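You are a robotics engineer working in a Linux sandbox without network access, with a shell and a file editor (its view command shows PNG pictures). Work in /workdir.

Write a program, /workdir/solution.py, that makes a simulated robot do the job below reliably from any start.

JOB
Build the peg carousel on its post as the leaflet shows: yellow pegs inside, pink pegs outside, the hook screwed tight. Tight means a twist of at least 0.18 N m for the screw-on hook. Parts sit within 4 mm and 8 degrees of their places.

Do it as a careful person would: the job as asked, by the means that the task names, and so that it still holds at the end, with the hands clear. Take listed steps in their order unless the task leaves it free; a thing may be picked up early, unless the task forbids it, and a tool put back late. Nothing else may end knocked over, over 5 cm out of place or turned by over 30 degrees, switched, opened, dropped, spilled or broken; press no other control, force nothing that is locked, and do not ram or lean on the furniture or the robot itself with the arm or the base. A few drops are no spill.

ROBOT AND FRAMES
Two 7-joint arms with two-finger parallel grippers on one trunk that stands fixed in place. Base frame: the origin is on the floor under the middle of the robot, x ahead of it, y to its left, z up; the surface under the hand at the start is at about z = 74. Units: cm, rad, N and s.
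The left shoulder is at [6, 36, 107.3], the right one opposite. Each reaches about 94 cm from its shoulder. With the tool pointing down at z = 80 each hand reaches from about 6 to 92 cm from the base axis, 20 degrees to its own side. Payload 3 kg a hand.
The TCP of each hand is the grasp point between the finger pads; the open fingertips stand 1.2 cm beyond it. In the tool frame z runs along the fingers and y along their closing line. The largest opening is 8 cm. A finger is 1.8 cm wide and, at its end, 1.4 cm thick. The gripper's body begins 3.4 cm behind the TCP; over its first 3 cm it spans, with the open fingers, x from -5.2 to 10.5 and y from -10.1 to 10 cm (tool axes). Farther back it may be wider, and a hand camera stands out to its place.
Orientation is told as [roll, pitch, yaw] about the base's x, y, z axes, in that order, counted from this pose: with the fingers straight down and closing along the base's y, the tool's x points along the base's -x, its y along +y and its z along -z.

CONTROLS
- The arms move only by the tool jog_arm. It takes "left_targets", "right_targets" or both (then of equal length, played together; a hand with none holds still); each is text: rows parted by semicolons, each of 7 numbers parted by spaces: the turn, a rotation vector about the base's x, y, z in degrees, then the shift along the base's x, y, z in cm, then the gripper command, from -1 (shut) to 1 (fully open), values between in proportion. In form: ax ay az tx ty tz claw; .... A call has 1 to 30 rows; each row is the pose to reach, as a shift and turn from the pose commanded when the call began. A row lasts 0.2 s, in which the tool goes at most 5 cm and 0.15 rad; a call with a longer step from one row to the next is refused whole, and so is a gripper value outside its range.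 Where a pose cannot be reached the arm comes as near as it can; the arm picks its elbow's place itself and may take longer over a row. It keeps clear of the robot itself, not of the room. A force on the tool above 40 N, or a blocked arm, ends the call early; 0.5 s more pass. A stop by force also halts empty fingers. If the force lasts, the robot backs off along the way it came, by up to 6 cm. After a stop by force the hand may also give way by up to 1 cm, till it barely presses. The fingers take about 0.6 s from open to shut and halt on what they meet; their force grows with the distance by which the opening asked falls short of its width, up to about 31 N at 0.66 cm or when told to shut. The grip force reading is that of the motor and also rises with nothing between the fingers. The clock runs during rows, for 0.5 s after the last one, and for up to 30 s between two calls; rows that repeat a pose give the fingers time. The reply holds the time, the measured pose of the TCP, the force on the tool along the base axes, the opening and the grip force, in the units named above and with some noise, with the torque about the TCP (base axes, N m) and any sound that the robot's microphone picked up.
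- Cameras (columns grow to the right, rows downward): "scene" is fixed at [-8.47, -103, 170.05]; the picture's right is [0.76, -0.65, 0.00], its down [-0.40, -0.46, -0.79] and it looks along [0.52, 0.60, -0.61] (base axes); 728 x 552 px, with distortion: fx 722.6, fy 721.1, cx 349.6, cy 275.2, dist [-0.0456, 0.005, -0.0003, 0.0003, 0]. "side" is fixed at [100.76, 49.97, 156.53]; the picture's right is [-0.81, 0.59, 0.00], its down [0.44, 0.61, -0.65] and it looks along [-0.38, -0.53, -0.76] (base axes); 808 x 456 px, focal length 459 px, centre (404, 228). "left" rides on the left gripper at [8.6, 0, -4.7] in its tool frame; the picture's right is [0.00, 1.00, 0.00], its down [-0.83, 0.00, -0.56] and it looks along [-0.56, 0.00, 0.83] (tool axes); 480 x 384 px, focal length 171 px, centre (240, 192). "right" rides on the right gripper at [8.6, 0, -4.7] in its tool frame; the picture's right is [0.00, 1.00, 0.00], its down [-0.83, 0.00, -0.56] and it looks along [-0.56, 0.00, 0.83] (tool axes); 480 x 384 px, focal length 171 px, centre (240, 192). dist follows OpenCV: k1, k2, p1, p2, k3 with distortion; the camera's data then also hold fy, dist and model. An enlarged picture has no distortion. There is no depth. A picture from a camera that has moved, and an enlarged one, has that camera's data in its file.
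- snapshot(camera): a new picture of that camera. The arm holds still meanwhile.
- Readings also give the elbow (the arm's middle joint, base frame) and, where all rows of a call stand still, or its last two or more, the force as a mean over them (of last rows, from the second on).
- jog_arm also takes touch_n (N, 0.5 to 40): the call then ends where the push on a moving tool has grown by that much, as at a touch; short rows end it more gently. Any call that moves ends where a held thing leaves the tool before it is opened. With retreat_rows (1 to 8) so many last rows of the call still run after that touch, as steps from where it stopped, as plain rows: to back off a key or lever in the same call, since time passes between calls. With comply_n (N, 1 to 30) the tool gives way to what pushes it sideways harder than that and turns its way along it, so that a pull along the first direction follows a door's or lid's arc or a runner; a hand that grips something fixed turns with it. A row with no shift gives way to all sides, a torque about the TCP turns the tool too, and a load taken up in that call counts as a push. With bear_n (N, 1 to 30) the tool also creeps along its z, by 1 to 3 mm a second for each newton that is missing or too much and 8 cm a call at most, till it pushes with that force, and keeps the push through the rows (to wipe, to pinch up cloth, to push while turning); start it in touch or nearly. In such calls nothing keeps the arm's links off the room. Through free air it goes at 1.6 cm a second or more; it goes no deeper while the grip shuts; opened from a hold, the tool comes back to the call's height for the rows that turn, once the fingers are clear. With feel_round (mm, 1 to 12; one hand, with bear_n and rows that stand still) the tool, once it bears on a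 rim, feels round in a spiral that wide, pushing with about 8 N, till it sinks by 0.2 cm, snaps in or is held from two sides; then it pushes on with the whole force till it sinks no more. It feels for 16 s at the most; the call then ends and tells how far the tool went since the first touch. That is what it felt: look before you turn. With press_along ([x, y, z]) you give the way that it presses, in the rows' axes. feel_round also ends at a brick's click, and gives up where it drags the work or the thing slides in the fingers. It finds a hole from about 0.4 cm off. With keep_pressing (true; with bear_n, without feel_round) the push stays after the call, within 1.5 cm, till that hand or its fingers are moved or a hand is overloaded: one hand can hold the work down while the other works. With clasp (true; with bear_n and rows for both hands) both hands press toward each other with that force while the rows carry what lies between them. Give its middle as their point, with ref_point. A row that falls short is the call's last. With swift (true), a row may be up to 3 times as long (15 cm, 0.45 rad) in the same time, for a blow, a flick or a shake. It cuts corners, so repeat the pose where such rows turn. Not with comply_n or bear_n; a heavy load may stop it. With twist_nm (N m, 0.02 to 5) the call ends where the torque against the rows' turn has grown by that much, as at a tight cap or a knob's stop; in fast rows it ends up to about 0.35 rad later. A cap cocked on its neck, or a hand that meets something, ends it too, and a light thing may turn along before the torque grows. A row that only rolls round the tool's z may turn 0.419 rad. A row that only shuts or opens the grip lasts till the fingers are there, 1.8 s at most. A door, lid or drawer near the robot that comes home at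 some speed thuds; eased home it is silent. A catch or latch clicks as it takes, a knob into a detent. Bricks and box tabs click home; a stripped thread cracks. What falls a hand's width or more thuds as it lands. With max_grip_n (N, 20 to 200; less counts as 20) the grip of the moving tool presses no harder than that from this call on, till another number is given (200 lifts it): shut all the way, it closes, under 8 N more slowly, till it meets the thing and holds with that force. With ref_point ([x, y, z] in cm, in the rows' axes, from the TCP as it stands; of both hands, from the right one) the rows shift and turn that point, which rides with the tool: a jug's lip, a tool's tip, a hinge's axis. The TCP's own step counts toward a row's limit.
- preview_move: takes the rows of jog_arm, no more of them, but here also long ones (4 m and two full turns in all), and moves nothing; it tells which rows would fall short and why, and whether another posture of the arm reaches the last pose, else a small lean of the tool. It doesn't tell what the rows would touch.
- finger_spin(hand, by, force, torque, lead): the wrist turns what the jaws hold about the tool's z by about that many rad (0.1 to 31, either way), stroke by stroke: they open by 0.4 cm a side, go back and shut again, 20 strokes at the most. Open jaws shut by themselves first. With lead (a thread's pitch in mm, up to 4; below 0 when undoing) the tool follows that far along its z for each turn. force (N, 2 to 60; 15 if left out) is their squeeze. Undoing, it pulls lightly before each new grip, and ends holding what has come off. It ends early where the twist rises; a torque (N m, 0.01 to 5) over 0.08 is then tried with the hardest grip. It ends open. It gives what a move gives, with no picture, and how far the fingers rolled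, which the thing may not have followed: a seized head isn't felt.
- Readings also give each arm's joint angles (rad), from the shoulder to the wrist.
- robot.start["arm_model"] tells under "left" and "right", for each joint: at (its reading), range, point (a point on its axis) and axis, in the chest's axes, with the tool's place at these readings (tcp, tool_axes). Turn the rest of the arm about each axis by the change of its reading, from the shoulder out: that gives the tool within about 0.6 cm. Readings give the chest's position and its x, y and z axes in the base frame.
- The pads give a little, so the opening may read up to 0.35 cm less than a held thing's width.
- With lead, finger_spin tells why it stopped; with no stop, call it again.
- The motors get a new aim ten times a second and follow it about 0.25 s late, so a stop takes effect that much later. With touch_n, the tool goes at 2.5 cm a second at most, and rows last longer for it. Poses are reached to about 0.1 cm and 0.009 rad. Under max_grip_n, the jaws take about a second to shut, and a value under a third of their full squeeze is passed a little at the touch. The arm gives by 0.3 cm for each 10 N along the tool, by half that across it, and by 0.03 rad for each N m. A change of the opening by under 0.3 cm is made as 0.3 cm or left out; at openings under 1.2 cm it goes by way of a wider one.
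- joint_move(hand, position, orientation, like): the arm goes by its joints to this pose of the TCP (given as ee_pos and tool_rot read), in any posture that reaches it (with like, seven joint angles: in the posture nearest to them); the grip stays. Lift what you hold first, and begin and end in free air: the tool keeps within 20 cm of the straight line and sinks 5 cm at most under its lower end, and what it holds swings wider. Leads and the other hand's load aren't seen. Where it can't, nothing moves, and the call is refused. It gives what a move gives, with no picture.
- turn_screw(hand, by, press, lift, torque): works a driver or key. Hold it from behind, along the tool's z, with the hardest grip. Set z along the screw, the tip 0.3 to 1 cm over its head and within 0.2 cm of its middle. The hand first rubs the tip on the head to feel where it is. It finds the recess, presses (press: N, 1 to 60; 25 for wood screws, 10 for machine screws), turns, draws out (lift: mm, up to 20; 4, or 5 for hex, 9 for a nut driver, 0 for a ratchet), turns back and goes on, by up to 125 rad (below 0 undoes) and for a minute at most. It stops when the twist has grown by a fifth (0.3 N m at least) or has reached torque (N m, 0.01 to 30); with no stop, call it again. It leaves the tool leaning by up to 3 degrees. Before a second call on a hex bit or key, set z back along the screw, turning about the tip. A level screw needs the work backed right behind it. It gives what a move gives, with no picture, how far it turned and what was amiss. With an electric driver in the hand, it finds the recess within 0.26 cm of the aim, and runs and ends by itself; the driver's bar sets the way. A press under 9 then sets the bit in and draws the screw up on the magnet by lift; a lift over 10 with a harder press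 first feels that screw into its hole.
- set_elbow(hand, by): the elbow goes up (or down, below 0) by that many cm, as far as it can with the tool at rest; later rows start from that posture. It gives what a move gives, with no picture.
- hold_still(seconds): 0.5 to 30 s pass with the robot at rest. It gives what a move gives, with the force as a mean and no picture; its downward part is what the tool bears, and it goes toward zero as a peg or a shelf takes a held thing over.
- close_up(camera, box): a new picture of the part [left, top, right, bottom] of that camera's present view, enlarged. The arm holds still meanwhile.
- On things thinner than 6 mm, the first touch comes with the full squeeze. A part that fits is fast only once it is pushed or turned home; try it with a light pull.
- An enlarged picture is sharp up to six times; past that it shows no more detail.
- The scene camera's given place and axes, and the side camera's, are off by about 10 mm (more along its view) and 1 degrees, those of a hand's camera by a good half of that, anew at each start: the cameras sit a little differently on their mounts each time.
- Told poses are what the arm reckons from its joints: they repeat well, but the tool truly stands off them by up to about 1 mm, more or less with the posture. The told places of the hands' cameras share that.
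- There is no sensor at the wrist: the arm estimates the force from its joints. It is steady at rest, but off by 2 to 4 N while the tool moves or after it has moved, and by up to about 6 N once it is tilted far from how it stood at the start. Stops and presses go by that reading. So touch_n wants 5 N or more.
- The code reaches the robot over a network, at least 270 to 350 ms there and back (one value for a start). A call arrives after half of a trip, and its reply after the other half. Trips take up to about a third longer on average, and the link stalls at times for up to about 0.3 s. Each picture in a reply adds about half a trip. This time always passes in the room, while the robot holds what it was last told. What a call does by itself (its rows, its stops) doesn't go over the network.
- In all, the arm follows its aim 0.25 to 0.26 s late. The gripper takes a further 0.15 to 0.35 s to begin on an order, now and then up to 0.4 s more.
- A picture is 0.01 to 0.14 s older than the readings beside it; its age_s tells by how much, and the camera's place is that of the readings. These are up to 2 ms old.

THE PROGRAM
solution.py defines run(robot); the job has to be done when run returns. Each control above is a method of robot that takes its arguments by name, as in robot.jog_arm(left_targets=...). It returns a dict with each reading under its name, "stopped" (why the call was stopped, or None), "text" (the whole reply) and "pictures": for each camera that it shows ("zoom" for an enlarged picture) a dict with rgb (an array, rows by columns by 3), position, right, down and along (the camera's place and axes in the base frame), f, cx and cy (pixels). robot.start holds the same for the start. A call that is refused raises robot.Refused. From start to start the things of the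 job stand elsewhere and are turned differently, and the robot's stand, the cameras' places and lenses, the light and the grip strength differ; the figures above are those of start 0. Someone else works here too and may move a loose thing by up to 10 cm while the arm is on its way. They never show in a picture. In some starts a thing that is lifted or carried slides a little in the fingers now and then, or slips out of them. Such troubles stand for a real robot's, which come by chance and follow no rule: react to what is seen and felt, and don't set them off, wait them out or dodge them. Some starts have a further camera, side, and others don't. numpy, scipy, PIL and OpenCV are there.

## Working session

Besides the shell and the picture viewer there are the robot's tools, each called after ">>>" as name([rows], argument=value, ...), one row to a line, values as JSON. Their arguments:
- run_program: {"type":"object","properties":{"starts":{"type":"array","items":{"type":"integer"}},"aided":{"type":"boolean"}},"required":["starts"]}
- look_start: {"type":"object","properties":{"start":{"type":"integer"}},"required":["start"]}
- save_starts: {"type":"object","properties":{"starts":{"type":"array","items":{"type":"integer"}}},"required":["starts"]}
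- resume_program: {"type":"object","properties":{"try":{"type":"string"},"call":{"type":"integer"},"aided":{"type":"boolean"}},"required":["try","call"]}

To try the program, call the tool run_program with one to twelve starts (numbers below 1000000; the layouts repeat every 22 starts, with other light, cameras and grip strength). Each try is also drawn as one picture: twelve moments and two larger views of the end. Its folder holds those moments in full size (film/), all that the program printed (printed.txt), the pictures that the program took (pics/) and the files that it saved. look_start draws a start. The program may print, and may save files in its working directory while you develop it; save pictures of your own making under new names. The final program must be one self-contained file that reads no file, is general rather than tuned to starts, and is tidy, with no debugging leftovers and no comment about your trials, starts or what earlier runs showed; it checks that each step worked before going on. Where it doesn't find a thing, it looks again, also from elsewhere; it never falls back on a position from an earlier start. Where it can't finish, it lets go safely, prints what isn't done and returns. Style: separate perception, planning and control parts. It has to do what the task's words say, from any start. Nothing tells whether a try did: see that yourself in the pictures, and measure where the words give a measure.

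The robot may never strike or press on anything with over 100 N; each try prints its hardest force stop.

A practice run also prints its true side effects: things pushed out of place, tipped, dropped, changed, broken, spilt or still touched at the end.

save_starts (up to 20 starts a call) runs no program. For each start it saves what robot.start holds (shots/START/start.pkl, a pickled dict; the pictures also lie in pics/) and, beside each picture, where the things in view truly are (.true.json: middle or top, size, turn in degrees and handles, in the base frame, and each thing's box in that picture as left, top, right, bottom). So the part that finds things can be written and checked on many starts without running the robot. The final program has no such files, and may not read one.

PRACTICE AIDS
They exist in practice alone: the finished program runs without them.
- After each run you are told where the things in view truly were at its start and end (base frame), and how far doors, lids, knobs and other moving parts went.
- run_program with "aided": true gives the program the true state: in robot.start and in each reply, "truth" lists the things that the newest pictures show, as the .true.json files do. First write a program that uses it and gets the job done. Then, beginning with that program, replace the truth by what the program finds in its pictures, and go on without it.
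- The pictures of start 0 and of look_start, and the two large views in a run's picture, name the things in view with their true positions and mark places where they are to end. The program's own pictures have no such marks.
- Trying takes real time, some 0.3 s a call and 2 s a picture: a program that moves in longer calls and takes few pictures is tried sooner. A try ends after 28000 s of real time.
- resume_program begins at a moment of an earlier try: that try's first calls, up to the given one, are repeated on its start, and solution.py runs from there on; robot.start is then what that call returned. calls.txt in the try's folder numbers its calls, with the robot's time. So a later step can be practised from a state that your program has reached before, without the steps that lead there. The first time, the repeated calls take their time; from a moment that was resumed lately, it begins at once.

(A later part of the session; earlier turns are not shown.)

```bash
cd /workdir; cat src/a_geometry.py src/b_shapes.py
```

```text
import itertools
from dataclasses import dataclass, field
from functools import cached_property, lru_cache

import cv2
import numpy as np
from scipy.linalg import block_diag
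from scipy.optimize import least_squares
from scipy.spatial import cKDTree
from scipy.spatial.transform import Rotation

# ======================================================================================================================
# Geometry: poses are 4 x 4 matrices in the base frame; lengths are in cm and angles in rad.
# ======================================================================================================================

X, Y, Z = np.eye(3)
FINGERS_DOWN = np.diag([-1.0, 1.0, -1.0])
HANDS = ("left", "right")
OTHER = {"left": "right", "right": "left"}


def unit(v):
    v = np.asarray(v, float)
    return v / (np.linalg.norm(v, axis=-1, keepdims=True) + 1e-12)


def rot(vector):
    return Rotation.from_rotvec(vector).as_matrix()


def rotvec(matrix):
    return Rotation.from_matrix(matrix).as_rotvec()


def pose(position=(0, 0, 0), axes=None):
    out = np.eye(4)
    out[:3, 3] = position
    if axes is not None:
        out[:3, :3] = axes
    return out


def turn(vector):
    return pose(axes=rot(vector))


def inverse(t):
    return pose(-t[:3, 3] @ t[:3, :3], t[:3, :3].T)


def apply(t, points):
    return np.asarray(points, float) @ t[:3, :3].T + t[:3, 3]


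def shifted(t, by):
    return pose(t[:3, 3] + by, t[:3, :3])


def frame(z, x_hint):
    """Axes with the given z, and with x as near to the hint as can be."""
    z = unit(z)
    y = unit(np.cross(z, x_hint))
    return np.column_stack([np.cross(y, z), y, z])


def spun(at, like):
    """The pose turned about its own z till it is as much like another as can be."""
    return pose(at[:3, 3], frame(at[:3, 2], like[:3, 0]))


def heading(angle):
    return np.array([np.cos(angle), np.sin(angle), 0.0])


def yaw_of(t):
    return np.arctan2(t[1, 0], t[0, 0])


def downward(position, yaw=0.0, pitch=0.0):
    """A tool pose with the fingers down; a pitch above 0 lifts the camera's side."""
    return pose(position, rot(Z * yaw) @ rot(Y * pitch) @ FINGERS_DOWN)


def angle_between(a, b):
    return np.arccos(np.clip(unit(a) @ unit(b), -1, 1))


def gap(a, b):
    """Distance and angle between two poses."""
    return np.linalg.norm(a[:3, 3] - b[:3, 3]), np.linalg.norm(rotvec(a[:3, :3] @ b[:3, :3].T))


def steps_through(poses, step, swing):
    """The way through some poses in straight pieces of at most `step` cm and `swing` rad, without the first pose."""
    path = []
    for a, b in zip(poses, poses[1:]):
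        far, angle = gap(a, b)
        count = int(max(1, np.ceil(far / step), np.ceil(angle / swing)))
        path += [blend(a, b, (k + 1) / count) for k in range(count)]


def evenly(path, start, step, swing):
    """Those poses of a close-set path that lie just under `step` cm or `swing` rad apart, and its last."""
    kept = [start]
    for before, at in zip(path, path[1:]):
        far, angle = gap(kept[-1], at)
        if far > step or angle > swing:
            kept.append(before)
    return [*kept[1:], path[-1]]


def blend(a, b, share):
    axes = rot(share * rotvec(b[:3, :3] @ a[:3, :3].T)) @ a[:3, :3]
    return pose(a[:3, 3] + share * (b[:3, 3] - a[:3, 3]), axes)


def all_round(count, share=1.0):
    return np.arange(count) * 2 * np.pi * share / count


def polygon(sides):
    angles = all_round(sides)
    return np.column_stack([np.cos(angles), np.sin(angles)])


def pieces(length, spacing):
    """Fractions that mark the middles of equal pieces of a line."""
    count = max(1, int(round(length / spacing)))
    return (np.arange(count) + 0.5) / count


def thinned(points, spacing):
    return points[np.unique(np.round(points / spacing), axis=0, return_index=True)[1]]


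def spread_out(points, count):
    """Some of the points, each as far from those before it as can be."""
    distance, chosen = np.linalg.norm(points - points.mean(0), axis=1), []
    for k in range(count):
        chosen.append(points[distance.argmax()])
        distance = np.minimum(distance if k else np.inf, np.linalg.norm(points - chosen[-1], axis=1))
    return np.array(chosen)


class Solid:
    """A convex body: one outline, scaled at each level (z, scale in x, scale in y), and then put at a pose."""

    def __init__(self, outline, levels, at=None):
        at = np.eye(4) if at is None else at
        self.rings = apply(at, [[(x * sx, y * sy, z) for x, y in outline] for z, sx, sy in levels])
        across = np.roll(self.rings, -1, axis=1) - self.rings
        self.sides = unit(np.cross(across[:-1] + across[1:], self.rings[1:] - self.rings[:-1]))
        self.axis = at[:3, 2]
        self.smooth = len(outline) > 6
        normals = np.vstack([self.sides.reshape(-1, 3), -self.axis, self.axis])
        corners = np.vstack([self.rings[:-1].reshape(-1, 3), self.rings[0, 0], self.rings[-1, 0]])
        self.planes = np.column_stack([normals, -(normals * corners).sum(1)])

    def edges(self):
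        """Each edge as its two ends, the normals of its two faces, and whether it is a crease."""
        levels, count = self.rings.shape[:2]
        for i, j in itertools.product(range(levels), range(count)):
            below = self.sides[i - 1, j] if i else -self.axis
            above = self.sides[i, j] if i < levels - 1 else self.axis
            yield self.rings[i, j], self.rings[i, (j + 1) % count], below, above, below @ above < 0.9
            if i < levels - 1:
                yield self.rings[i, j], self.rings[i + 1, j], self.sides[i, j - 1], above, not self.smooth

    def skin(self, spacing):
        """Points all over the surface."""
        middles = self.rings.mean(axis=1, keepdims=True).repeat(self.rings.shape[1], axis=1)
        rings = [middles[0], *self.rings, middles[-1]]
        points = []
        for low, high in zip(rings, rings[1:]):
            for share in np.linspace(0, 1, 2 + int(np.linalg.norm(high - low, axis=1).max() / spacing)):
                ring = low + share * (high - low)
                across = np.roll(ring, -1, axis=0) - ring
                count = 1 + int(np.linalg.norm(across, axis=1).max() / spacing)
                points += [ring + across * k / count for k in range(count)]
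        return np.vstack(points)


SQUARE = np.array([(1, -1), (1, 1), (-1, 1), (-1, -1)])


def box(xs, ys, zs, at=None):
    half = (xs[1] - xs[0]) / 2, (ys[1] - ys[0]) / 2
    middle = pose((np.mean(xs), np.mean(ys), 0))
    return Solid(SQUARE, [(zs[0], *half), (zs[1], *half)], middle if at is None else at @ middle)


def lathe(profile, sides=24, at=None):
    """A round body from its (z, radius) profile."""
    return Solid(polygon(sides), [(z, r, r) for z, r in profile], at)


def rod(a, b, radius, sides=10):
    a, b = np.asarray(a, float), np.asarray(b, float)
    return lathe([(0, radius), (np.linalg.norm(b - a), radius)], sides, pose(a, frame(b - a, (0.02, 1, 0.01))))


def rim(outline, x, y, z):
    """The edge of a hole in a face that looks up."""
    return np.column_stack([outline + (x, y), np.full(len(outline), z)])


class Shape:
    """A thing as convex solids plus the rims of its holes, with what is needed to find it in a picture."""

    def __init__(self, solids, rims=(), spacing=0.25, soft=(), rolls=False):
        self.solids, self.rims, self.rolls = [*solids, *soft], rims, rolls
        edges = [edge for solid in solids for edge in solid.edges()]
        edges += [(*edge[:4], False) for solid in soft for edge in solid.edges()
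                  if abs(unit(edge[1] - edge[0]) @ solid.axis) > 0.5]
        edges += [(a, b, Z, Z, True) for line in rims for a, b in zip(line, np.roll(line, -1, axis=0))]
        rows = [(a + share * (b - a), unit(b - a), n1, n2, [crease, np.linalg.norm(b - a) / len(shares), 0])
                for a, b, n1, n2, crease in edges
                for shares in [pieces(np.linalg.norm(b - a), spacing)] for share in shares]
        self.points, self.tangents, self.normal1, self.normal2, extra = np.array(rows).transpose(1, 0, 2)
        self.crease, self.length = extra[:, 0] > 0, extra[:, 1]
        self.planes = np.vstack([solid.planes for solid in self.solids])
        self.starts = np.cumsum([0] + [len(solid.planes) for solid in self.solids[:-1]])
        self.corners = np.vstack([solid.rings.reshape(-1, 3) for solid in self.solids])
        self.middle = (self.corners.min(0) + self.corners.max(0)) / 2
        self.radius = np.linalg.norm(self.corners - self.middle, axis=1).max()
        self.spacing = spacing

    @cached_property
    def skin(self):
        """Points spread evenly over the outer surface."""
        points = np.vstack([solid.skin(self.spacing * 1.2) for solid in self.solids])
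        return thinned(points[self.distance(points) > -0.05], self.spacing * 1.2)

    @cached_property
    def rough_skin(self):
        return thinned(self.skin, 0.9)

    @cached_property
    def core(self):
        """A few dozen points a little under the surface, spread as widely as can be."""
        points = np.vstack([solid.skin(self.spacing) for solid in self.solids])
        middles = np.vstack([np.tile(solid.rings.mean((0, 1)), (len(solid.skin(self.spacing)), 1)) for solid in self.solids])
        points = points + np.clip(0.5 * (middles - points), -0.2, 0.2)
        for line in self.rims:
            reach = np.linalg.norm(line - line.mean(0), axis=1).max() + 0.2
            points = points[np.linalg.norm((points - line.mean(0))[:, :2], axis=1) > reach]
        return spread_out(points, 48)

    def distance(self, points):
        """How far points lie outside the shape (a little short near its edges); below 0 inside."""
        return np.maximum.reduceat(points @ self.planes[:, :3].T + self.planes[:, 3], self.starts, axis=1).min(1)

    def hides(self, eye, points, shrink=0.02, beyond=1.0):
        """Whether the shape cuts the line from the eye to each point (or on, to `beyond` times as far)."""
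        rays = points - eye
        to_middle = self.middle - eye
        near = np.linalg.norm(np.cross(unit(rays), to_middle), axis=1) < self.radius + 0.1 - min(shrink, 0)
        out = np.zeros(len(points), bool)
        if near.any():
            start = self.planes[:, :3] @ eye + self.planes[:, 3] + shrink
            slope = rays[near] @ self.planes[:, :3].T
            slope[np.abs(slope) < 1e-9] = 1e-9
            cut = -start / slope
            enter = np.maximum.reduceat(np.where(slope < 0, cut, 0), self.starts, axis=1)
            leave = np.minimum.reduceat(np.where(slope > 0, cut, beyond), self.starts, axis=1)
            out[near] = (np.maximum(enter, 0) < np.minimum(leave, beyond)).any(1)
        return out

    def visible_edges(self, eye):
        """Indices of the edge points seen from the eye, and whether each lies on the contour against the background."""
        sight = eye - self.points
        front1, front2 = (sight * self.normal1).sum(1) > 0, (sight * self.normal2).sum(1) > 0
        index = np.flatnonzero((front1 != front2) | (front1 & front2 & self.crease))
        index = index[~self.hides(eye, self.points[index])]
        outward = self.outward(index, eye)
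        contour = (front1 != front2)[index] & ~self.hides(eye, self.points[index] + 0.06 * outward, 0.0, 9.0)
        return index, outward, contour

    def outward(self, index, eye):
        """Directions across the edges and across the line of sight that point away from the body."""
        across = unit(np.cross(self.tangents[index], self.points[index] - eye))
        away = (across * (self.normal1[index] + self.normal2[index])).sum(1)
        return across * np.where(away < 0, -1, 1)[:, None]


# ======================================================================================================================
# The things of the job, as measured. Each frame has its z up where the thing sits in the finished carousel.
# ======================================================================================================================

ARM_THICKNESS, ARM_WIDTH, ARM_END, ARM_SOCKET_TOP = 1.2, 2.7, 12.5, 2.8
ARM_HOLES = {"yellow": 5.3, "pink": 10.8}
HUB_DECK, HUB_PIN_RADIUS, HUB_PIN_TOP, HUB_SHOULDER, HUB_TOP = 2.9, 3.5, 5.6, 5.7, 7.4
PEG_LENGTH, PEG_HEAD, PEG_HEAD_RADIUS, PEG_SHANK_END = 6.9, 1.3, 1.1, 2.9
HOOK_RING_MIDDLE, HOOK_RING_RADIUS, HOOK_WIRE, HOOK_CAUGHT, HOOK_PITCH = 5.4, 1.7, 0.42, 6.5, 0.25
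POST_PLATE, POST_SHOULDER, SPIGOT_LENGTH = 1.0, 8.6, 2.15
RACK_HALF, RACK_TOP, RACK_PITCH, PEG_IN_RACK = (9.5, 7.0), 6.45, 5.0, 1.4
RACK_HOLES = [(i * RACK_PITCH, j * RACK_PITCH, RACK_TOP) for i in (-1.5, -0.5, 0.5, 1.5) for j in (-1, 0, 1)]
LEAFLET_WIDTH, LEAFLET_HEIGHT, LEAFLET_LEAN = 42.0, 29.7, 0.47

ARM = Shape([box((1.025, ARM_END), (-ARM_WIDTH / 2, ARM_WIDTH / 2), (0, ARM_THICKNESS)),
             box((-1.025, 1.025), (-0.93, 0.93), (0, ARM_SOCKET_TOP))],
            [rim(SQUARE * (0.625, 0.525), 0, 0, ARM_SOCKET_TOP),
             *(rim(polygon(20) * 0.88, x, 0, ARM_THICKNESS) for x in ARM_HOLES.values())])

HUB = Shape([lathe([(0, 1.85), (2.4, 1.85)]), lathe([(2.4, 5.1), (HUB_DECK, 5.1)], 48),
             lathe([(HUB_DECK, 1.2), (HUB_SHOULDER, 1.2)]), lathe([(HUB_SHOULDER, 0.8), (7.1, 0.8), (HUB_TOP, 0.6)]),
             *(Solid(SQUARE, [(HUB_DECK, 0.6, 0.5), (5.33, 0.6, 0.5), (HUB_PIN_TOP, 0.45, 0.35)],
                     turn(Z * k * np.pi / 3) @ pose((HUB_PIN_RADIUS, 0, 0))) for k in range(6))])

PEG = Shape([lathe([(-PEG_HEAD, PEG_HEAD_RADIUS), (-0.2, PEG_HEAD_RADIUS), (0, 0.88)]),
             lathe([(-PEG_SHANK_END, 0.78), (-PEG_HEAD, 0.78)]),
             Solid(SQUARE, [(-PEG_LENGTH, 0.3, 0.42), (-6.1, 0.59, 0.42), (-PEG_SHANK_END, 0.59, 0.42)])], rolls=True)


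def hook_shape():
    bend = np.linspace(-1.39, 3.25, 11)
    path = [(0, 0, 2.4), (0, 0, 3.5),
            *((HOOK_RING_RADIUS * np.cos(a), 0, HOOK_RING_MIDDLE + HOOK_RING_RADIUS * np.sin(a)) for a in bend)]
    return Shape([lathe([(0, 2.9), (0.5, 2.9)], 40), lathe([(0.5, 1.5), (2.2, 1.5), (2.4, 1.3)])],
                 soft=[rod(a, b, HOOK_WIRE) for a, b in zip(path, path[1:])], rolls=True)


HOOK = hook_shape()
PLATE = box((-4, 4), (-4, 4), (0, POST_PLATE))
COLUMN = [lathe([(POST_PLATE, 1.6), (POST_SHOULDER, 1.6)]),
          lathe([(POST_SHOULDER, 0.92), (POST_SHOULDER + SPIGOT_LENGTH - 0.28, 0.92), (POST_SHOULDER + SPIGOT_LENGTH, 0.7)], 6)]
POST = Shape([PLATE, box((-1.2, 1.2), (-6.2, 6.2), (0, 0.22)), *COLUMN])


def rack_shape():
    (a, b), board, floor, wall = RACK_HALF, 0.7, 0.55, 0.8
    return Shape([box((-a, a), (-b, b), (RACK_TOP - board, RACK_TOP)), box((-a, a), (-b, b), (0, floor)),
                  box((-a, wall - a), (-b, b), (floor, RACK_TOP - board)),
                  box((a - wall, a), (-b, b), (floor, RACK_TOP - board))],
                 [rim(polygon(16) * 0.86, *hole) for hole in RACK_HOLES], 0.4)


RACK = rack_shape()
LEAFLET = Shape([box((0, 0.2), (-LEAFLET_WIDTH / 2, LEAFLET_WIDTH / 2), (0, LEAFLET_HEIGHT), turn(Y * LEAFLET_LEAN))],
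                spacing=0.8)

# The gripper, in its tool frame.
FINGER_REACH, FINGER_HALF_WIDTH, MAX_OPENING = 1.2, 0.9, 8.0
CAMERA_MOUNT = pose((8.6, 0, -4.7), frame((-0.56, 0, 0.83), Y))
PALM_SOLIDS = [Solid(SQUARE, [(-12.4, 3.2, 10.3), (-9.0, 3.2, 10.3), (-3.4, 1.9, 10.2)]),
               box((-5.25, -2.0), (-1.6, 1.6), (-8.1, -4.45)),
               lathe([(-25.0, 4.7), (-10.6, 4.7)], 10),
               box((-3.8, 3.8), (-9.7, 0), (-15.6, -11.0))]
CAMERA_SOLIDS = [box((-1.45, 1.45), (-1.45, 1.45), (-3.0, -0.3), CAMERA_MOUNT), rod((3, 0, -9.3), (8.5, 0, -7.2), 0.7, 6)]


def finger_solid(opening, side):
    outline = np.array([(1, 0), (1, 1), (-1, 1), (-1, 0)])
    levels = [(-3.4, 1.08, 2.56), (-2.15, 1.05, 2.56), (FINGER_REACH, FINGER_HALF_WIDTH, 1.42)]
    return Solid(outline, levels, turn(Z * np.pi * (side < 0)) @ pose((0, opening / 2, 0)))


FINGER = Shape([finger_solid(0, 1)])
GRIPPER_BODY = Shape(PALM_SOLIDS + CAMERA_SOLIDS, spacing=0.7)


@lru_cache(None)
def _gripper_shape(opening, with_camera):
    return Shape([finger_solid(opening, 1), finger_solid(opening, -1), *PALM_SOLIDS, *CAMERA_SOLIDS * with_camera], spacing=0.6)


def gripper_shape(opening, with_camera=True):
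    return _gripper_shape(round(float(opening), 1), with_camera)
```

```bash
cd /workdir; cat src/c_fit.py
```

```text
# ======================================================================================================================
# Perception, part 1: pictures, and the fitting of known shapes to their edges
# ======================================================================================================================

VIVID = ("blue", "pink", "yellow")


def ramp(values, low, high):
    return np.clip((values - low) / (high - low), 0, 1)


def sample(image, pixels):
    """The image at these (column, row) places; the first pixel spans 0 to 1."""
    flat = (pixels.reshape(-1, 2) - 0.5).astype(np.float32)
    count = len(flat)
    flat = np.vstack([flat, np.zeros((-count % 256 + 256, 2), np.float32)]).reshape(-1, 256, 2)
    values = cv2.remap(image, flat, None, cv2.INTER_LINEAR, borderMode=cv2.BORDER_REPLICATE)
    return values.reshape(-1, *image.shape[2:])[:count].reshape(pixels.shape[:-1] + image.shape[2:])


@dataclass
class Camera:
    """What has been learnt about a camera: how it truly sits on its mount, and its colour for the grey table."""
    correction: np.ndarray = field(default_factory=lambda: np.eye(4))
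    grey: np.ndarray = field(default_factory=lambda: np.full(3, 55.0))


class View:
    """One picture with its camera's place, and the robot's own parts that may hide things in it."""

    def __init__(self, picture, camera, blockers=()):
        axes = Rotation.from_matrix(np.column_stack([picture["right"], picture["down"], picture["along"]]))
        self.told = pose(picture["position"], axes.as_matrix())
        self.camera, self.blockers = camera, list(blockers)
        self.rgb = picture["rgb"]
        self.f, self.centre = float(picture["f"]), np.array([picture["cx"], picture["cy"]], float)
        self.size = np.array(self.rgb.shape[1::-1])
        self._cache = {}

    @property
    def at(self):
        return self.told @ self.camera.correction

    @property
    def eye(self):
        return self.at[:3, 3]

    def project(self, points):
        local = apply(inverse(self.at), points)
        depth = local[..., 2]
        return local[..., :2] / np.maximum(depth, 0.5)[..., None] * self.f + self.centre, depth

    def frames(self, points, margin=2):
        pixels, depth = self.project(points)
        return (depth > 1) & ((pixels > margin) & (pixels < self.size - margin)).all(-1)

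    def blocked(self, points, things=(), grow=0.1):
        """Whether the robot or one of these things lies between the camera and each point."""
        out, eye, things = np.zeros(len(points), bool), self.eye, (*self.blockers, *things)
        if len(points) and things:
            middles = np.array([thing.middle for thing in things]) - eye
            off_line = (middles ** 2).sum(1) - np.maximum(unit(points - eye) @ middles.T, 0).max(0) ** 2
            for thing in itertools.compress(things, off_line < np.array([thing.shape.radius + 0.3 for thing in things]) ** 2):
                back = inverse(thing.at)
                out |= thing.shape.hides(apply(back, eye), apply(back, points), -grow, 0.99)
        return out

    def look_up(self, image, poses, points, layers=0):
        """The image's value at each point for each pose; the image has a border that stands for all beyond it."""
        local = (inverse(self.at) @ poses)[:, :3].astype(np.float32)
        x, y, z = (local[:, i, :3] @ points.T.astype(np.float32) + local[:, i, 3:] for i in range(3))
        scale = np.float32(self.f) / np.maximum(z, 0.5)
        columns = (x * scale + np.float32(self.centre[0] + 1)).clip(0, self.size[0] + 1).astype(np.int32)
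        rows = (y * scale + np.float32(self.centre[1] + 1)).clip(0, self.size[1] + 1).astype(np.int32)
        return image.reshape(-1, *image.shape[-2:])[layers, rows, columns]

    def sharpness(self, height):
        """For each pixel, a weight that grows with the detail in which it shows a level plane."""
        columns, rows = ((np.arange(count) + 0.5 - middle) / self.f for count, middle in zip(self.size, self.centre))
        sink = -(self.at[2, 0] * columns + self.at[2, 1] * rows[:, None] + self.at[2, 2])
        per_cm = self.f * np.maximum(sink, 0) / (self.eye[2] - height) / np.sqrt(1 + columns ** 2 + rows[:, None] ** 2)
        return (np.minimum(per_cm, 12) ** 2 / 25).astype(np.float32)

    def cover(self, things, grow=0):
        """The pixels that these things take up, widened by some pixels."""
        mask = np.zeros(self.rgb.shape[:2], np.uint8)
        for thing in things:
            for solid in thing.shape.solids:
                pixels, depth = self.project(apply(thing.at, solid.rings.reshape(-1, 3)))
                if (depth > 0.5).sum() > 2:
                    hull = cv2.convexHull((pixels[depth > 0] - 0.5).clip(-4000, 4000).astype(np.float32))
                    cv2.fillConvexPoly(mask, np.round(hull * 4).astype(np.int32), 1, shift=2)
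        return cv2.dilate(mask, np.ones((2 * grow + 1,) * 2, np.uint8)) > 0

    def edge_maps(self, slack):
        """For each of eight directions, from 0 to 1, whether an edge runs across it within `slack` pixels."""
        if ("edges", slack) not in self._cache:
            image = self.blurred(1.4 if slack > 2 else 0.7)
            level = np.linalg.norm(image, axis=2) + 40
            across, down = (cv2.Sobel(image, cv2.CV_32F, k, 1 - k, scale=0.25) for k in (1, 0))
            xx, xy, yy = ((a * b).sum(2) for a, b in ((across, across), (across, down), (down, down)))
            strength = ramp(np.sqrt(np.sqrt(xx + yy) / level), 0.12, 0.3)
            disc = cv2.getStructuringElement(cv2.MORPH_ELLIPSE, (2 * slack + 1,) * 2)
            maps = []
            for c, s in polygon(16)[:8].astype(np.float32):
                aligned = ramp((c * c * xx + 2 * c * s * xy + s * s * yy) / (xx + yy + 1e-6), 0.7, 0.92)
                maps.append(np.pad(cv2.dilate(cv2.blur(strength * aligned, (3, 3)), disc), 1, constant_values=0.3))
            self._cache["edges", slack] = np.array(maps, np.float32)
        return self._cache["edges", slack]

    def forget_workings(self):
        self._cache.clear()

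    def blurred(self, sigma):
        if sigma not in self._cache:
            self._cache[sigma] = cv2.GaussianBlur(self.rgb.astype(np.float32), (0, 0), sigma)
        return self._cache[sigma]

    def colour(self, name):
        """For each pixel, from 0 to 1, how well it shows the named colour."""
        if name not in self._cache:
            rgb = self.blurred(0.7) / self.camera.grey.astype(np.float32)
            total = rgb.sum(2) + 0.08
            red, green, blue = (rgb[..., i] / total for i in range(3))
            tint = np.maximum(np.abs(red - blue), np.abs(red - green))
            self._cache[name] = {
                "blue": lambda: ramp(blue - red, 0.08, 0.2),
                "pink": lambda: ramp(red - green, 0.06, 0.15) * ramp(blue - green, -0.05, 0.0),
                "yellow": lambda: ramp(green - blue, 0.16, 0.25),
                "wood": lambda: ramp(red - blue, 0.09, 0.15) * ramp(green - blue, 0.2, 0.16) * ramp(green - blue, 0.02, 0.06),
                "white": lambda: ramp(tint, 0.13, 0.08) * ramp(total / 3 / self.table_shade(total / 3, tint), 1.3, 1.75),
                "grey": lambda: ramp(tint, 0.11, 0.07) * ramp(total / 3, 1.9, 1.6) * ramp(total / 3, 0.2, 0.3),
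            }[name]().astype(np.float32)
        return self._cache[name]

    @staticmethod
    def table_shade(brightness, tint):
        """How bright the table is in this picture, which may lie in the robot's shadow."""
        neutral = brightness[(tint < 0.08) & (brightness > 0.25) & (brightness < 1.6)]
        return np.percentile(neutral, 50) if neutral.size > 500 else 1.0


@dataclass(eq=False)
class Thing:
    kind: str
    shape: Shape
    at: np.ndarray
    colour: str = None
    views: list = field(default_factory=list)
    state: str = "loose"
    mishaps: list = field(default_factory=list)

    @property
    def middle(self):
        return apply(self.at, self.shape.middle)

    def moved(self, at):
        return Thing(self.kind, self.shape, at, self.colour)

    def skin(self):
        return apply(self.at, self.shape.skin)

    def distance(self, points):
        return self.shape.distance(apply(inverse(self.at), points))


@dataclass
class Edges:
    """Edge points of a thing, and how far (cm, along `across`) the picture shows each edge from there."""
    index: np.ndarray
    points: np.ndarray
    across: np.ndarray
    offset: np.ndarray
    weight: np.ndarray
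    length: np.ndarray
    pixel: np.ndarray


def edges_in_view(thing, view, others):
    """The thing's edge points that the picture should show: their indices, places, ways outward and contour flags."""
    index, across, contour = thing.shape.visible_edges(apply(inverse(thing.at), view.eye))
    points, across = apply(thing.at, thing.shape.points[index]), across @ thing.at[:3, :3].T
    keep = view.frames(points, 4)
    keep[keep] = ~view.blocked(points[keep], others)
    return index[keep], points[keep], across[keep], contour[keep]


def measure_edges(thing, view, reach, others=()):
    """Looks for each visible edge of the thing in the picture, up to `reach` cm to either side."""
    shape = thing.shape
    index, points, across, contour = edges_in_view(thing, view, others)
    if len(index) < 5:
        return None
    tangents = shape.tangents[index] @ thing.at[:3, :3].T
    pixels = view.project(points)[0]
    along = (view.project(points + 0.01 * tangents)[0] - pixels) / 0.01
    outward = (view.project(points + 0.01 * across)[0] - pixels) / 0.01
    normal = unit(along)[:, ::-1] * (1, -1)
    scale = (normal * outward).sum(1)
    normal, scale = normal * np.sign(scale)[:, None], np.abs(scale) + 1e-6
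    span = np.maximum(reach * scale, 2.5)
    steps = np.linspace(-1, 1, 25) * span[:, None]
    stride = span / 12
    sigma = 0.7 * 2 ** int(np.clip(np.round(np.log2(np.median(stride) / 0.7)), 0, 3))
    line = pixels[:, None] + steps[..., None] * normal[:, None]
    aside = (along * shape.length[index, None] / 3)[:, None]
    half = (np.maximum(stride, 1.0)[:, None] * normal)[:, None]
    image = view.blurred(sigma)
    outer = sum(sample(image, line + half + k * aside) for k in (-1, 0, 1)) / 3
    inner = sum(sample(image, line - half + k * aside) for k in (-1, 0, 1)) / 3
    change = np.linalg.norm(outer - inner, axis=2)
    strength = change / (np.linalg.norm(outer + inner, axis=2) / 2 + 40)
    merit = np.sqrt(strength)
    if thing.colour in VIVID:
        mask = view.colour(thing.colour)
        within, without = sample(mask, line - 1.7 * half), sample(mask, line + 1.7 * half)
        merit = merit * np.where(contour[:, None], 0.25 + 1.2 * np.maximum(within - without, 0),
                                 0.3 + 0.7 * np.maximum(within, without))
    peak = np.zeros(change.shape, bool)
    peak[:, 1:-1] = (change[:, 1:-1] >= change[:, :-2]) & (change[:, 1:-1] > change[:, 2:])
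    best = np.argmax(peak * merit * np.exp(-1.2 * np.linspace(-1, 1, 25) ** 2), axis=1).clip(1, 23)
    rows = np.arange(len(best))
    before, top, after = (change[rows, best + k] for k in (-1, 0, 1))
    fine = np.clip(0.5 * (before - after) / np.minimum(before - 2 * top + after, -1e-6), -0.5, 0.5)
    weight = peak[rows, best] * ramp(merit[rows, best], 0.13, 0.36)
    seen_length = shape.length[index] * np.linalg.norm(along, axis=1) / scale
    return Edges(index, points, across, (steps[rows, best] + fine * stride) / scale, weight, seen_length.clip(0, 1), 1 / scale)


def twisted(at, step, about):
    """The pose after a small shift and a small turn round a point."""
    return pose(about + step[:3]) @ turn(step[3:]) @ pose(-about) @ at


def leeway(shifts, turns, axes=np.eye(3)):
    """How far a fit may move a thing along and about some axes, as a covariance."""
    both = np.kron(np.eye(2), axes)
    return both @ np.diag(np.square([*shifts, *turns])) @ both.T


STANDING = leeway((1, 1, 0.01), (0.001, 0.001, 0.3))
LYING = leeway((1, 1, 0.05), (0.015, 0.015, 0.3))
PROPPED = leeway((1, 1, 0.15), (0.04, 0.04, 0.3))
LEANING = leeway((1, 1, 1), (0.3, 0.3, 0.3))
CARRYING = leeway((0.3, 0.3, 0.03), (0.004, 0.004, 0.06))
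SETTLING = leeway((0.3, 0.3, 0.3), (0.05, 0.05, 0.1))
MOUNT_LEEWAY = leeway((0.5, 0.5, 0.6), (0.012, 0.012, 0.012))


def edge_weights(edges, reach):
    noise = 0.012 + 0.4 * edges.pixel
    band = np.maximum(0.6 * reach, 2.5 * noise)
    return edges.weight * edges.length / noise ** 2 / (1 + (2 * edges.offset / band) ** 2) ** 2


def fit(things, views, leeways, reaches, others=(), cameras=()):
    """Moves the things till their edges lie on those in the views (or in their own); `cameras` are fitted too."""
    count = len(things)
    first = [thing.at.copy() for thing in things]
    spreads = [room + np.outer(*[np.r_[0, 0, 0, thing.at[:3, 2]]] * 2) * thing.shape.rolls for thing, room in zip(things, leeways)]
    belief = np.linalg.inv(block_diag(*spreads, *[MOUNT_LEEWAY] * len(cameras)))
    slot = {id(camera): count + k for k, camera in enumerate(cameras)}
    for reach in np.repeat(reaches, 2):
        drift = [np.r_[thing.middle - apply(at, thing.shape.middle), rotvec(thing.at[:3, :3] @ at[:3, :3].T)]
                 for thing, at in zip(things, first)]
        drift += [np.r_[camera.correction[:3, 3], rotvec(camera.correction[:3, :3])] for camera in cameras]
        normal, pull = belief.copy(), -belief @ np.concatenate(drift)
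        for k, thing, view in ((k, thing, view) for k, thing in enumerate(things) for view in views or thing.views):
            edges = measure_edges(thing, view, reach, [other for other in (*things, *others) if other is not thing])
            if edges is None:
                continue
            slope = np.zeros((len(edges.points), len(pull)))
            slope[:, 6 * k:6 * k + 6] = np.hstack([edges.across, np.cross(edges.points - thing.middle, edges.across)])
            if id(view.camera) in slot:
                axes, at = view.at[:3, :3], 6 * slot[id(view.camera)]
                slope[:, at:at + 6] = -np.hstack([edges.across @ axes, np.cross(edges.points - view.eye, edges.across) @ axes])
            weights = edge_weights(edges, reach)
            normal += slope.T @ (slope * weights[:, None])
            pull += slope.T @ (weights * edges.offset)
        steps = np.linalg.solve(normal, pull).reshape(-1, 6)
        for thing, step in zip(things, steps):
            thing.at = twisted(thing.at, step, thing.middle)
        for camera, step in zip(cameras, steps[count:]):
            camera.correction = camera.correction @ pose(step[:3], rot(step[3:]))


def edge_agreement(thing, views, others=(), within=0.06):
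    """The share of the thing's visible edges that the pictures show where they should be."""
    found = total = 0.0
    for view in views:
        edges = measure_edges(thing, view, 0.15, others)
        if edges is not None:
            found += (edges.length * np.minimum(2 * edges.weight, 1) * (np.abs(edges.offset) < within + edges.pixel)).sum()
            total += edges.length.sum()
    return found / total if total > 3 else 0.0


def edge_scores(thing, view, poses, slack, others):
    """For many poses near the thing's own, roughly how many of its edges the picture shows within `slack` cm."""
    index, points, _, _ = edges_in_view(thing, view, others)
    if len(index) < 5:
        return np.zeros(len(poses))
    some = np.argsort(thing.shape.length[index].cumsum() % 1)[:160]
    index, points = index[some], points[some]
    along = view.project(points + 0.01 * thing.shape.tangents[index] @ thing.at[:3, :3].T)[0] - view.project(points)[0]
    layers = np.round(np.arctan2(along[:, 0], -along[:, 1]) * 8 / np.pi).astype(int) % 8
    maps = view.edge_maps(int(np.clip(round(slack * view.f / np.linalg.norm(thing.middle - view.eye)), 0, 8)))
    weights = thing.shape.length[index] / thing.shape.length[index].sum()
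    return view.look_up(maps, poses, thing.shape.points[index], layers) @ weights


def poses_round(at, pivot, shift, angle, step, lever):
    """A grid of poses: shifted in the plane of the pivot's x and y, and turned about its z."""
    shifts = step * np.arange(-round(shift / step), round(shift / step) + 1)
    angles = step / lever * np.arange(-round(angle * lever / step), round(angle * lever / step) + 1)
    moves = np.array([turn(Z * a) for a in angles]).repeat(len(shifts) ** 2, axis=0)
    moves[:, :2, 3] = np.tile(list(itertools.product(shifts, shifts)), (len(angles), 1))
    return pivot @ moves @ (inverse(pivot) @ at)


def distinct(poses, scores, shape, apart, count):
    """Indices of the best poses that differ from each other by more than `apart` cm."""
    order = np.argsort(-scores)[:2000]
    marks = np.einsum("nij,mj->nmi", poses[order, :3, :3], shape.core[:4]) + poses[order, None, :3, 3]
    chosen = []
    while len(order) and len(chosen) < count:
        chosen.append(order[0])
        other = np.linalg.norm(marks - marks[0], axis=2).max(1) > apart
        order, marks = order[other], marks[other]
    return chosen


def locate(thing, views, shift, angle, room, others=(), pivot=None, rolls=()):
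    """Searches round the thing's pose (level, or in a pivot's plane), fits it, and tells how well its edges agree."""
    pivot = pose(thing.middle) if pivot is None else pivot
    step = max(0.14, shift / 9)
    poses = poses_round(thing.at, pivot, shift, angle, step, 0.7 * thing.shape.radius)
    scores = np.mean([edge_scores(thing, view, poses, 0.6 * step, others) for view in views], axis=0)
    if thing.colour in VIVID:
        scores += np.mean([view.look_up(np.pad(view.colour(thing.colour), 1, mode="edge"), poses, thing.shape.core).mean(1)
                           for view in views], axis=0)
    starts = [thing.at, *poses[distinct(poses, scores, thing.shape, 2.5 * step, 3)]]
    tries = [thing.moved(at) for at in (*starts, *(starts[1] @ turn(Z * roll) for roll in rolls))]
    for trial in tries:
        fit([trial], views, [room], (1.8 * step, 0.15, 0.1), others)
    agreements = np.array([edge_agreement(trial, views, others) for trial in tries])
    best = np.argmax(agreements - 0.02 * np.array([gap(trial.at, thing.at)[0] for trial in tries]))
    thing.at = tries[best].at
    return agreements[best]


def reconcile(sightings, cameras):
    """Moves standing things and the cameras on their mounts till they agree with (thing, view, pose seen there)."""
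    things = list(dict.fromkeys(thing for thing, _, _ in sightings))
    first = [thing.at for thing in things]
    pixels = [view.project(apply(at, thing.shape.core[:6]))[0] for thing, view, at in sightings]

    def misses(values):
        mounts, moves = values[:6 * len(cameras)].reshape(-1, 6), values[6 * len(cameras):].reshape(-1, 3)
        for camera, mount in zip(cameras, mounts * np.sqrt(MOUNT_LEEWAY.diagonal())):
            camera.correction = pose(mount[:3], rot(mount[3:]))
        for thing, at, (x, y, angle) in zip(things, first, moves):
            thing.at = pose((x, y, 0)) @ at @ turn(0.1 * angle * at[2, :3])
        seen = [view.project(apply(thing.at, thing.shape.core[:6]))[0] for thing, view, _ in sightings]
        return np.r_[np.ravel(np.subtract(seen, pixels)) * np.repeat([170 / view.f for _, view, _ in sightings], 12), mounts.ravel() / 2]

    misses(least_squares(misses, np.zeros(6 * len(cameras) + 3 * len(things)), loss="soft_l1", max_nfev=15).x)
```

```bash
cd /workdir; cat src/d_find.py
```

```text
# ======================================================================================================================
# Perception, part 2: finding the things on the table and keeping track of them
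# ======================================================================================================================

TABLE = 74.0


def resting(shape, down, play=0.0):
    """The pose on the table with that side of the shape down, after it has tipped by up to `play` along its z."""
    down = unit(down)
    downs = unit(down + np.tan(np.linspace(-play, play, 201))[:, None] * unit(Z - down * down[2]))
    heights = ((shape.corners - shape.middle) @ downs.T).max(0)
    axes = frame(-downs[heights.argmin()], Z if abs(down[2]) < 0.9 else X).T
    return pose(Z * (TABLE + heights.min()) - axes @ shape.middle, axes)


@dataclass(eq=False)
class Kind:
    """How to find things of one kind: how many there are, what shows their colour, and how they may rest."""
    name: str
    shape: Shape
    colour: str
    count: int
    anchor: tuple
    step: float
    headings: np.ndarray
    room: np.ndarray
    usual: list
    rare: list = ()
    play: float = 0.12
    rolls: tuple = ()
    coloured: np.ndarray = None
    inset: float = -2.0
    doubt: float = 0.0

    def __post_init__(self):
        self.coloured = self.shape.core if self.coloured is None else self.coloured

    def surround(self, rest):
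        """Points on the table round a thing that rests so, in its own frame."""
        corners = apply(rest, self.shape.corners)
        foot, ways = corners[corners[:, 2] < TABLE + 8, :2], polygon(24)
        ring = foot[(foot @ ways.T).argmax(0)] + 1.2 * ways
        lengths = np.r_[0, np.linalg.norm(np.roll(ring, -1, axis=0) - ring, axis=1).cumsum()]
        even = [np.interp(all_round(32) / (2 * np.pi) * lengths[-1], lengths, np.r_[line, line[0]]) for line in ring.T]
        ring = np.column_stack([*even, np.full(32, TABLE)])
        return apply(inverse(rest), ring[ring[:, 0] < 0] if self.name == "leaflet" else ring)


@lru_cache(None)
def kinds():
    def rolled(shape, angles, lean=0.0):
        return [resting(shape, heading(angle) + lean * Z, 0.45) for angle in angles]

    upright, lying = [pose(Z * TABLE)], rolled(PEG, [np.pi / 2])
    propped = [twisted(lying[0], np.r_[Z * lift, Y * tilt], Z * (TABLE + 0.8)) for lift, tilt in ((0.7, 0.25), (0.7, -0.25), (1.2, 0))]
    peg = dict(anchor=(0, 0, -2.2), step=0.4, headings=all_round(24), room=LYING, usual=lying,
               rare=[*propped, resting(PEG, Z)], rolls=(0.8, 1.57, 2.35))
    return {kind.name: kind for kind in [
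        Kind("leaflet", LEAFLET, "white", 1, (1.5, 0, 3), 1.2, np.linspace(-0.25, 0.25, 11), STANDING, upright, play=0.05, inset=6),
        Kind("rack", RACK, "wood", 1, (0, 2.5, 5.5), 1.0, all_round(24, 0.5), STANDING, upright, inset=6, doubt=0.1),
        Kind("post", POST, "wood", 1, (3, 3, 0.5), 0.6, all_round(24), STANDING, upright,
             coloured=Shape([PLATE], [rim(polygon(8) * 2.4, 0, 0, 0)]).core, inset=8, doubt=0.1),
        Kind("hub", HUB, "white", 1, (0, 0, 2.7), 0.5, all_round(24), LYING, upright,
             [*rolled(HUB, [0, np.pi / 6], 1.0), *rolled(HUB, [0], -1.0), resting(HUB, 0.55 * heading(np.pi / 6) + Z)], 0.55),
        Kind("arm", ARM, "blue", 6, (8, 0, 0.6), 0.5, all_round(48), LYING, upright,
             [resting(ARM, Y), resting(ARM, -Y), resting(ARM, Z + 0.14 * X)]),
        Kind("hook", HOOK, "white", 1, (0, 0, 1.4), 0.45, all_round(24), LYING, rolled(HOOK, all_round(8)), upright),
        Kind("yellow peg", PEG, "yellow", 6, **peg),
        Kind("pink peg", PEG, "pink", 6, **peg)]}


def table_grey(view):
    """The camera's colour for the table, which fills most of the picture right below it."""
    places = np.array(list(itertools.product(np.arange(0, 22.0, 0.5), np.arange(-18, 18.0, 0.5), [0])))
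    colours = sample(view.blurred(1.4), view.project(places + (*view.eye[:2], TABLE))[0])
    shares = colours / (colours.sum(1, keepdims=True) + 1)
    plain = colours[np.abs(shares - 1 / 3).max(1) < 0.075]
    return np.median(plain[plain.sum(1) <= np.percentile(plain.sum(1), 75)], axis=0)


def sighting(thing, view, others):
    """The share of the thing that the view takes in, and the share of that which shows the thing's colour."""
    points = apply(thing.at, kinds()[thing.kind].coloured)
    seen = view.frames(points)
    seen[seen] = ~view.blocked(points[seen], [other for other in others if other is not thing])
    return seen.mean(), sample(view.colour(thing.colour), view.project(points[seen])[0]).mean() if seen.any() else 0.0


def best_views(thing, views, others, count):
    """The views that show the thing best."""
    def worth(view):
        seen, shown = sighting(thing, view, others)
        return (seen > 0.3 and shown > 0.45) * seen ** 2 * shown * np.sqrt(view.f) / np.linalg.norm(thing.middle - view.eye)

    return [view for score, view in sorted(((worth(view), view) for view in views), key=lambda pair: -pair[0])[:count] if score]


class Search:
    """The search of some pictures for things that the known ones don't explain."""

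    def __init__(self, views, known):
        self.views, self.known = views, list(known)
        self.weights = [view.sharpness(TABLE) * ~(view.cover(view.blockers, 3) | view.cover(known, 2)) for view in views]

    def add(self, thing):
        self.known.append(thing)
        self.weights = [weight * ~view.cover([thing], 2) for view, weight in zip(self.views, self.weights)]

    def evidence(self, *colours):
        """For each view, its weighted say on these colours as the real part and the weight as the imaginary part."""
        def shown(view, names):
            return sum((view.colour(name) for name in names), np.float32(0)).clip(0, 1)

        covers = ("white", *VIVID) if colours == ("wood",) else ()
        return [np.pad(weight * (1 - shown(view, covers)) * (shown(view, colours) + np.complex64(1j)), 1)
                for view, weight in zip(self.views, self.weights)]

    def fused(self, evidence, poses, points):
        """What the views together say of each point for each pose; a half where none of them sees it."""
        total = sum(view.look_up(image, poses, points) for view, image in zip(self.views, evidence))
        return (total.real + 0.02) / (total.imag + 0.04)

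    def candidates(self, kind, rests, places):
        """Poses at which the thing's colour fills its outline, each with the share of table that lies round it."""
        inside, outside = self.evidence(kind.colour), self.evidence("grey", *VIVID)
        found = [(np.empty((0, 4, 4)), np.empty(0))]
        for rest in rests:
            seeds = places[self.fused(inside, pose(Z * apply(rest, kind.anchor)[2])[None], places)[0] > 0.55]
            ring = kind.surround(rest)
            for angle in kind.headings:
                poses = np.tile(turn(Z * angle) @ rest, (len(seeds), 1, 1))
                poses[:, :2, 3] = seeds[:, :2] - poses[:, :2, :3] @ kind.anchor
                poses = poses[self.fused(inside, poses, kind.coloured[:10]).mean(1) > 0.45]
                found.append((poses, self.fused(outside, poses, ring).mean(1)))
        return (np.concatenate(column) for column in zip(*found))

    def find(self, kind, rests, places, most, view_count):
        """Further things of that kind, best first."""
        poses, around = self.candidates(kind, rests, places)
        found, failures = [], 0
        while len(found) < most and len(poses) and failures < 3:
            filled = self.fused(self.evidence(kind.colour), poses, kind.coloured).mean(1)
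            scores = filled - 0.4 * (1 - around)
            likely = (filled > 0.6 - kind.doubt) & (scores > 0.45 - kind.doubt)
            poses, around, scores = poses[likely], around[likely], scores[likely]
            best = distinct(poses, scores, kind.shape, 0.4 * kind.shape.radius, 3 + len(rests))
            tries = [self.judged(kind, poses[k], scores[k], view_count) for k in best]
            worth, thing = max(tries, key=lambda trial: trial[0], default=(0, None))
            if worth > 0.6 - kind.doubt:
                self.add(thing)
                found.append(thing)
            elif best:
                middles = poses[:, :3, :3] @ kind.shape.middle + poses[:, :3, 3]
                untried = np.linalg.norm(middles[:, None] - middles[best], axis=2).min(1) > 0.5 * kind.shape.radius
                poses, around, failures = poses[untried], around[untried], failures + 1
        return found

    def judged(self, kind, at, score, view_count):
        thing = Thing(kind.name, kind.shape, at, kind.colour)
        thing.views = best_views(thing, self.views, self.known, view_count)
        if not thing.views:
            return 0.0, thing
        others = near(thing, self.known, 12)
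        agreement = locate(thing, thing.views, 1.3 * kind.step, kind.play, kind.room, others, rolls=kind.rolls)
        if kind.shape.rolls and len(thing.views) > 1:
            propped = thing.moved(thing.at)
            fit([propped], thing.views, [LEANING], (0.7, 0.4, 0.2, 0.1), others)
            agreement, thing.at = max((agreement, thing.at), (edge_agreement(propped, thing.views, others) - 0.03, propped.at),
                                      key=lambda option: option[0])
        apart = min([other.distance(apply(thing.at, kind.shape.core)).min() for other in others], default=0)
        return 0.75 * agreement + 0.25 * score + 0.3 * min(apart + 0.2, 0), thing


def near(thing, things, within):
    """The other things that may come within that distance of a thing."""
    return [other for other in things if other is not thing
            and np.linalg.norm(other.middle - thing.middle) < within + other.shape.radius + thing.shape.radius]


class Table:
    """The table's outline, from where the pictures show its grey."""

    def __init__(self, views):
        search = Search(views, [])
        xs, ys = np.arange(15.0, 125), np.arange(-100.0, 100)
        cells = np.array(list(itertools.product(xs, ys, [TABLE])))
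        grey = search.fused(search.evidence("grey", *VIVID), pose()[None], cells).reshape(len(xs), len(ys)) > 0.7
        grey = cv2.morphologyEx(grey.astype(np.uint8), cv2.MORPH_OPEN, np.ones((5, 5), np.uint8))
        _, labels, stats, _ = cv2.connectedComponentsWithStats(grey)
        cells = cells[((stats[labels, cv2.CC_STAT_AREA] > 400) & (grey > 0)).ravel(), :2]
        self.low, self.high = np.percentile(cells, (0.3, 99.7), axis=0)

    def margin(self, points):
        """How far inside the outline the points lie."""
        return np.minimum(points[..., :2] - self.low, self.high - points[..., :2]).min(-1)

    def places(self, step, margin):
        xs, ys = (np.arange(low + margin, high - margin, step) for low, high in zip(self.low, self.high))
        return np.stack(np.meshgrid(xs, ys, [0.0]), -1).reshape(-1, 3)


class Scene:
    """What is known of the table and the things."""
    FIXTURES = ("leaflet", "rack", "post")

    def __init__(self):
        self.things, self.table = [], None

    def of(self, kind, state=None):
        return [thing for thing in self.things if thing.kind == kind and state in (None, thing.state)]

    def the(self, kind):
        return self.of(kind)[0]

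    def present(self):
        return [thing for thing in self.things if thing.state != "held"]

    def loose_parts(self):
        return [thing for thing in self.things if thing.state == "loose" and thing.kind not in self.FIXTURES]

    def carriers(self, kind):
        """The things of that kind that further parts can be put on."""
        return self.of(kind, None if kind in self.FIXTURES else "mounted")

    @staticmethod
    def stands_in(part, other):
        """Whether the part is upright in a hole of the other thing, or on a pin of it."""
        return part.at[2, 2] > 0.95 and part.middle[2] > TABLE + 3 and (other.kind in ("rack", "post") or other.state == "mounted")

    def missing(self, names=None):
        return [kind for kind in kinds().values() if kind.name in (names or kinds()) and len(self.of(kind.name)) < kind.count]

    def open_places(self, step, margin):
        """A grid over the table, but for what lies under or behind the leaflet."""
        places = self.table.places(step, margin)
        for leaflet in self.of("leaflet"):
            ahead, aside, _ = apply(inverse(leaflet.at), places).T
            places = places[(ahead < -1.2) | (np.abs(aside) > LEAFLET_WIDTH / 2 + 1.2 + 0.4 * ahead)]
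        return places

    def discover(self, views, names=None, view_count=3):
        """Looks for the things that are not accounted for: first as they mostly rest, then as they seldom do."""
        if not self.missing(names):
            return
        search = Search(views, self.present())
        for seldom in (False, True):
            for kind in self.missing(names):
                wanted = kind.count - len(self.of(kind.name))
                places = self.open_places(kind.step, kind.inset)
                found = search.find(kind, kind.rare if seldom else kind.usual, places, wanted, view_count)
                self.things += found + (self.racked(search, kind, wanted - len(found)) if kind.shape is PEG else [])

    def racked(self, search, kind, most):
        """Pegs that stand in the rack's holes."""
        found = []
        for rack, hole in itertools.product(self.of("rack"), RACK_HOLES):
            at = rack.at @ pose(hole + Z * PEG_IN_RACK)
            head = PEG.core[PEG.core[:, 2] > -PEG_HEAD]
            others = [thing for thing in search.known if thing is not rack]
            free = all(thing.distance(apply(at, head)).min() > 0 for thing in others)
            over = Search(search.views, [thing for thing in others if thing.middle[2] > TABLE + 3])
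            if free and len(found) < most and over.fused(over.evidence(kind.colour), at[None], head).mean() > 0.7:
                peg = Thing(kind.name, PEG, at, kind.colour)
                peg.views = sorted(search.views, key=lambda view: np.linalg.norm(view.eye - peg.middle))[:3]
                fit([peg], None, [leeway((0.1, 0.1, 0.3), (0.02, 0.02, 0.1))], (0.4, 0.2, 0.1), search.known)
                search.add(peg)
                found.append(peg)
        return found

    def adjust(self, views, cameras, reaches):
        """Fits how the cameras sit on their mounts, along with the things that the views share."""
        things = [thing for thing in self.things if thing.kind != "leaflet"]
        for thing in things:
            thing.views = best_views(thing, views, self.things, len(views)) or thing.views
        rooms = [LEANING if thing.shape.rolls and len(thing.views) > 2 else kinds()[thing.kind].room for thing in things]
        fit(things, None, rooms, reaches, self.of("leaflet"), cameras)

    def sightings(self, views, shift):
        """Where each view by itself shows the rack, the post and the arms."""
        found = []
        for view, thing in itertools.product(views, self.of("rack") + self.of("post") + self.of("arm")):
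            others = near(thing, self.things, 10)
            if sighting(thing, view, others)[0] > 0.7 and view.f / np.linalg.norm(thing.middle - view.eye) > 3:
                trial = thing.moved(thing.at)
                if locate(trial, [view], shift, 0.03, leeway((1, 1, 0.6), (0.01, 0.01, 0.1)), others) > 0.7:
                    found.append((thing, view, trial.at))
        return found

    def calibrate(self, views, cameras):
        """Learns the cameras' true places from the fixtures and the arms, and then from all that is found with them."""
        reconcile(self.sightings(views, 2.4), cameras)
        self.discover(views, ["arm"], 1)
        reconcile(self.sightings(views, 1.2), cameras)
        self.adjust(views, cameras, (0.25, 0.15))
        self.things = self.of("rack") + self.of("post")
        self.discover(views)
        self.adjust(views, cameras, (0.15, 0.12))

    def whereabouts(self, middle, spread):
        """Places on the table where parts may lie, weighted by their nearness to a point."""
        places = self.open_places(2.5, 0) + Z * (TABLE + 0.8)
        places = places[(self.the("rack").distance(places + Z * 4.8) > 0) & (places[:, 0] < self.the("leaflet").at[0, 3] + 4)]
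        return places, 1 / (1 + (np.linalg.norm((places - middle)[:, :2], axis=1) / spread) ** 4)

    def refit(self, thing, views, shift, angle, room, also=()):
        """Looks for the thing close to where it should be, and moves it there if it is seen."""
        others = [*near(thing, self.present(), 20), *also]
        trial = thing.moved(thing.at)
        agreement = locate(trial, views, shift, angle, room, others, rolls=kinds()[thing.kind].rolls)
        coloured = thing.colour not in VIVID or max(sighting(trial, view, others)[1] for view in views) > 0.6
        if agreement > 0.68 and coloured:
            thing.at, thing.views = trial.at, views
        return agreement > 0.68 and coloured

    def see_in_hand(self, part, tool, views):
        """The same for a held part, which can only have slid and swung between the pads."""
        trial, room = part.moved(part.at), leeway((0.6, 0.08, 0.6), (0.04, 0.25, 0.03), tool[:3, :3])
        agreement = locate(trial, views, 1.8, 0.4, room, pivot=tool @ turn(X * np.pi / 2), rolls=kinds()[part.kind].rolls)
        if agreement > 0.6:
            part.at = trial.at
        return agreement > 0.6

    def review(self, view, also=()):
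        """Takes in a new picture: follows what has shifted, forgets what is gone and finds it anew."""
        for thing in [*self.loose_parts(), *self.of("rack")]:
            others = [*near(thing, self.present(), 20), *also]
            seen, shown = sighting(thing, view, others)
            sharp = view.f / np.linalg.norm(thing.middle - view.eye) > 3.5
            if seen < 0.6 or not sharp or (shown > 0.5 and edge_agreement(thing, [view], others, 0.15) > 0.62):
                continue
            if not self.refit(thing, [view], 1.8, 0.35, kinds()[thing.kind].room, also) and (shown < 0.45 or seen > 0.9):
                self.things.remove(thing)
        self.discover([view])
```

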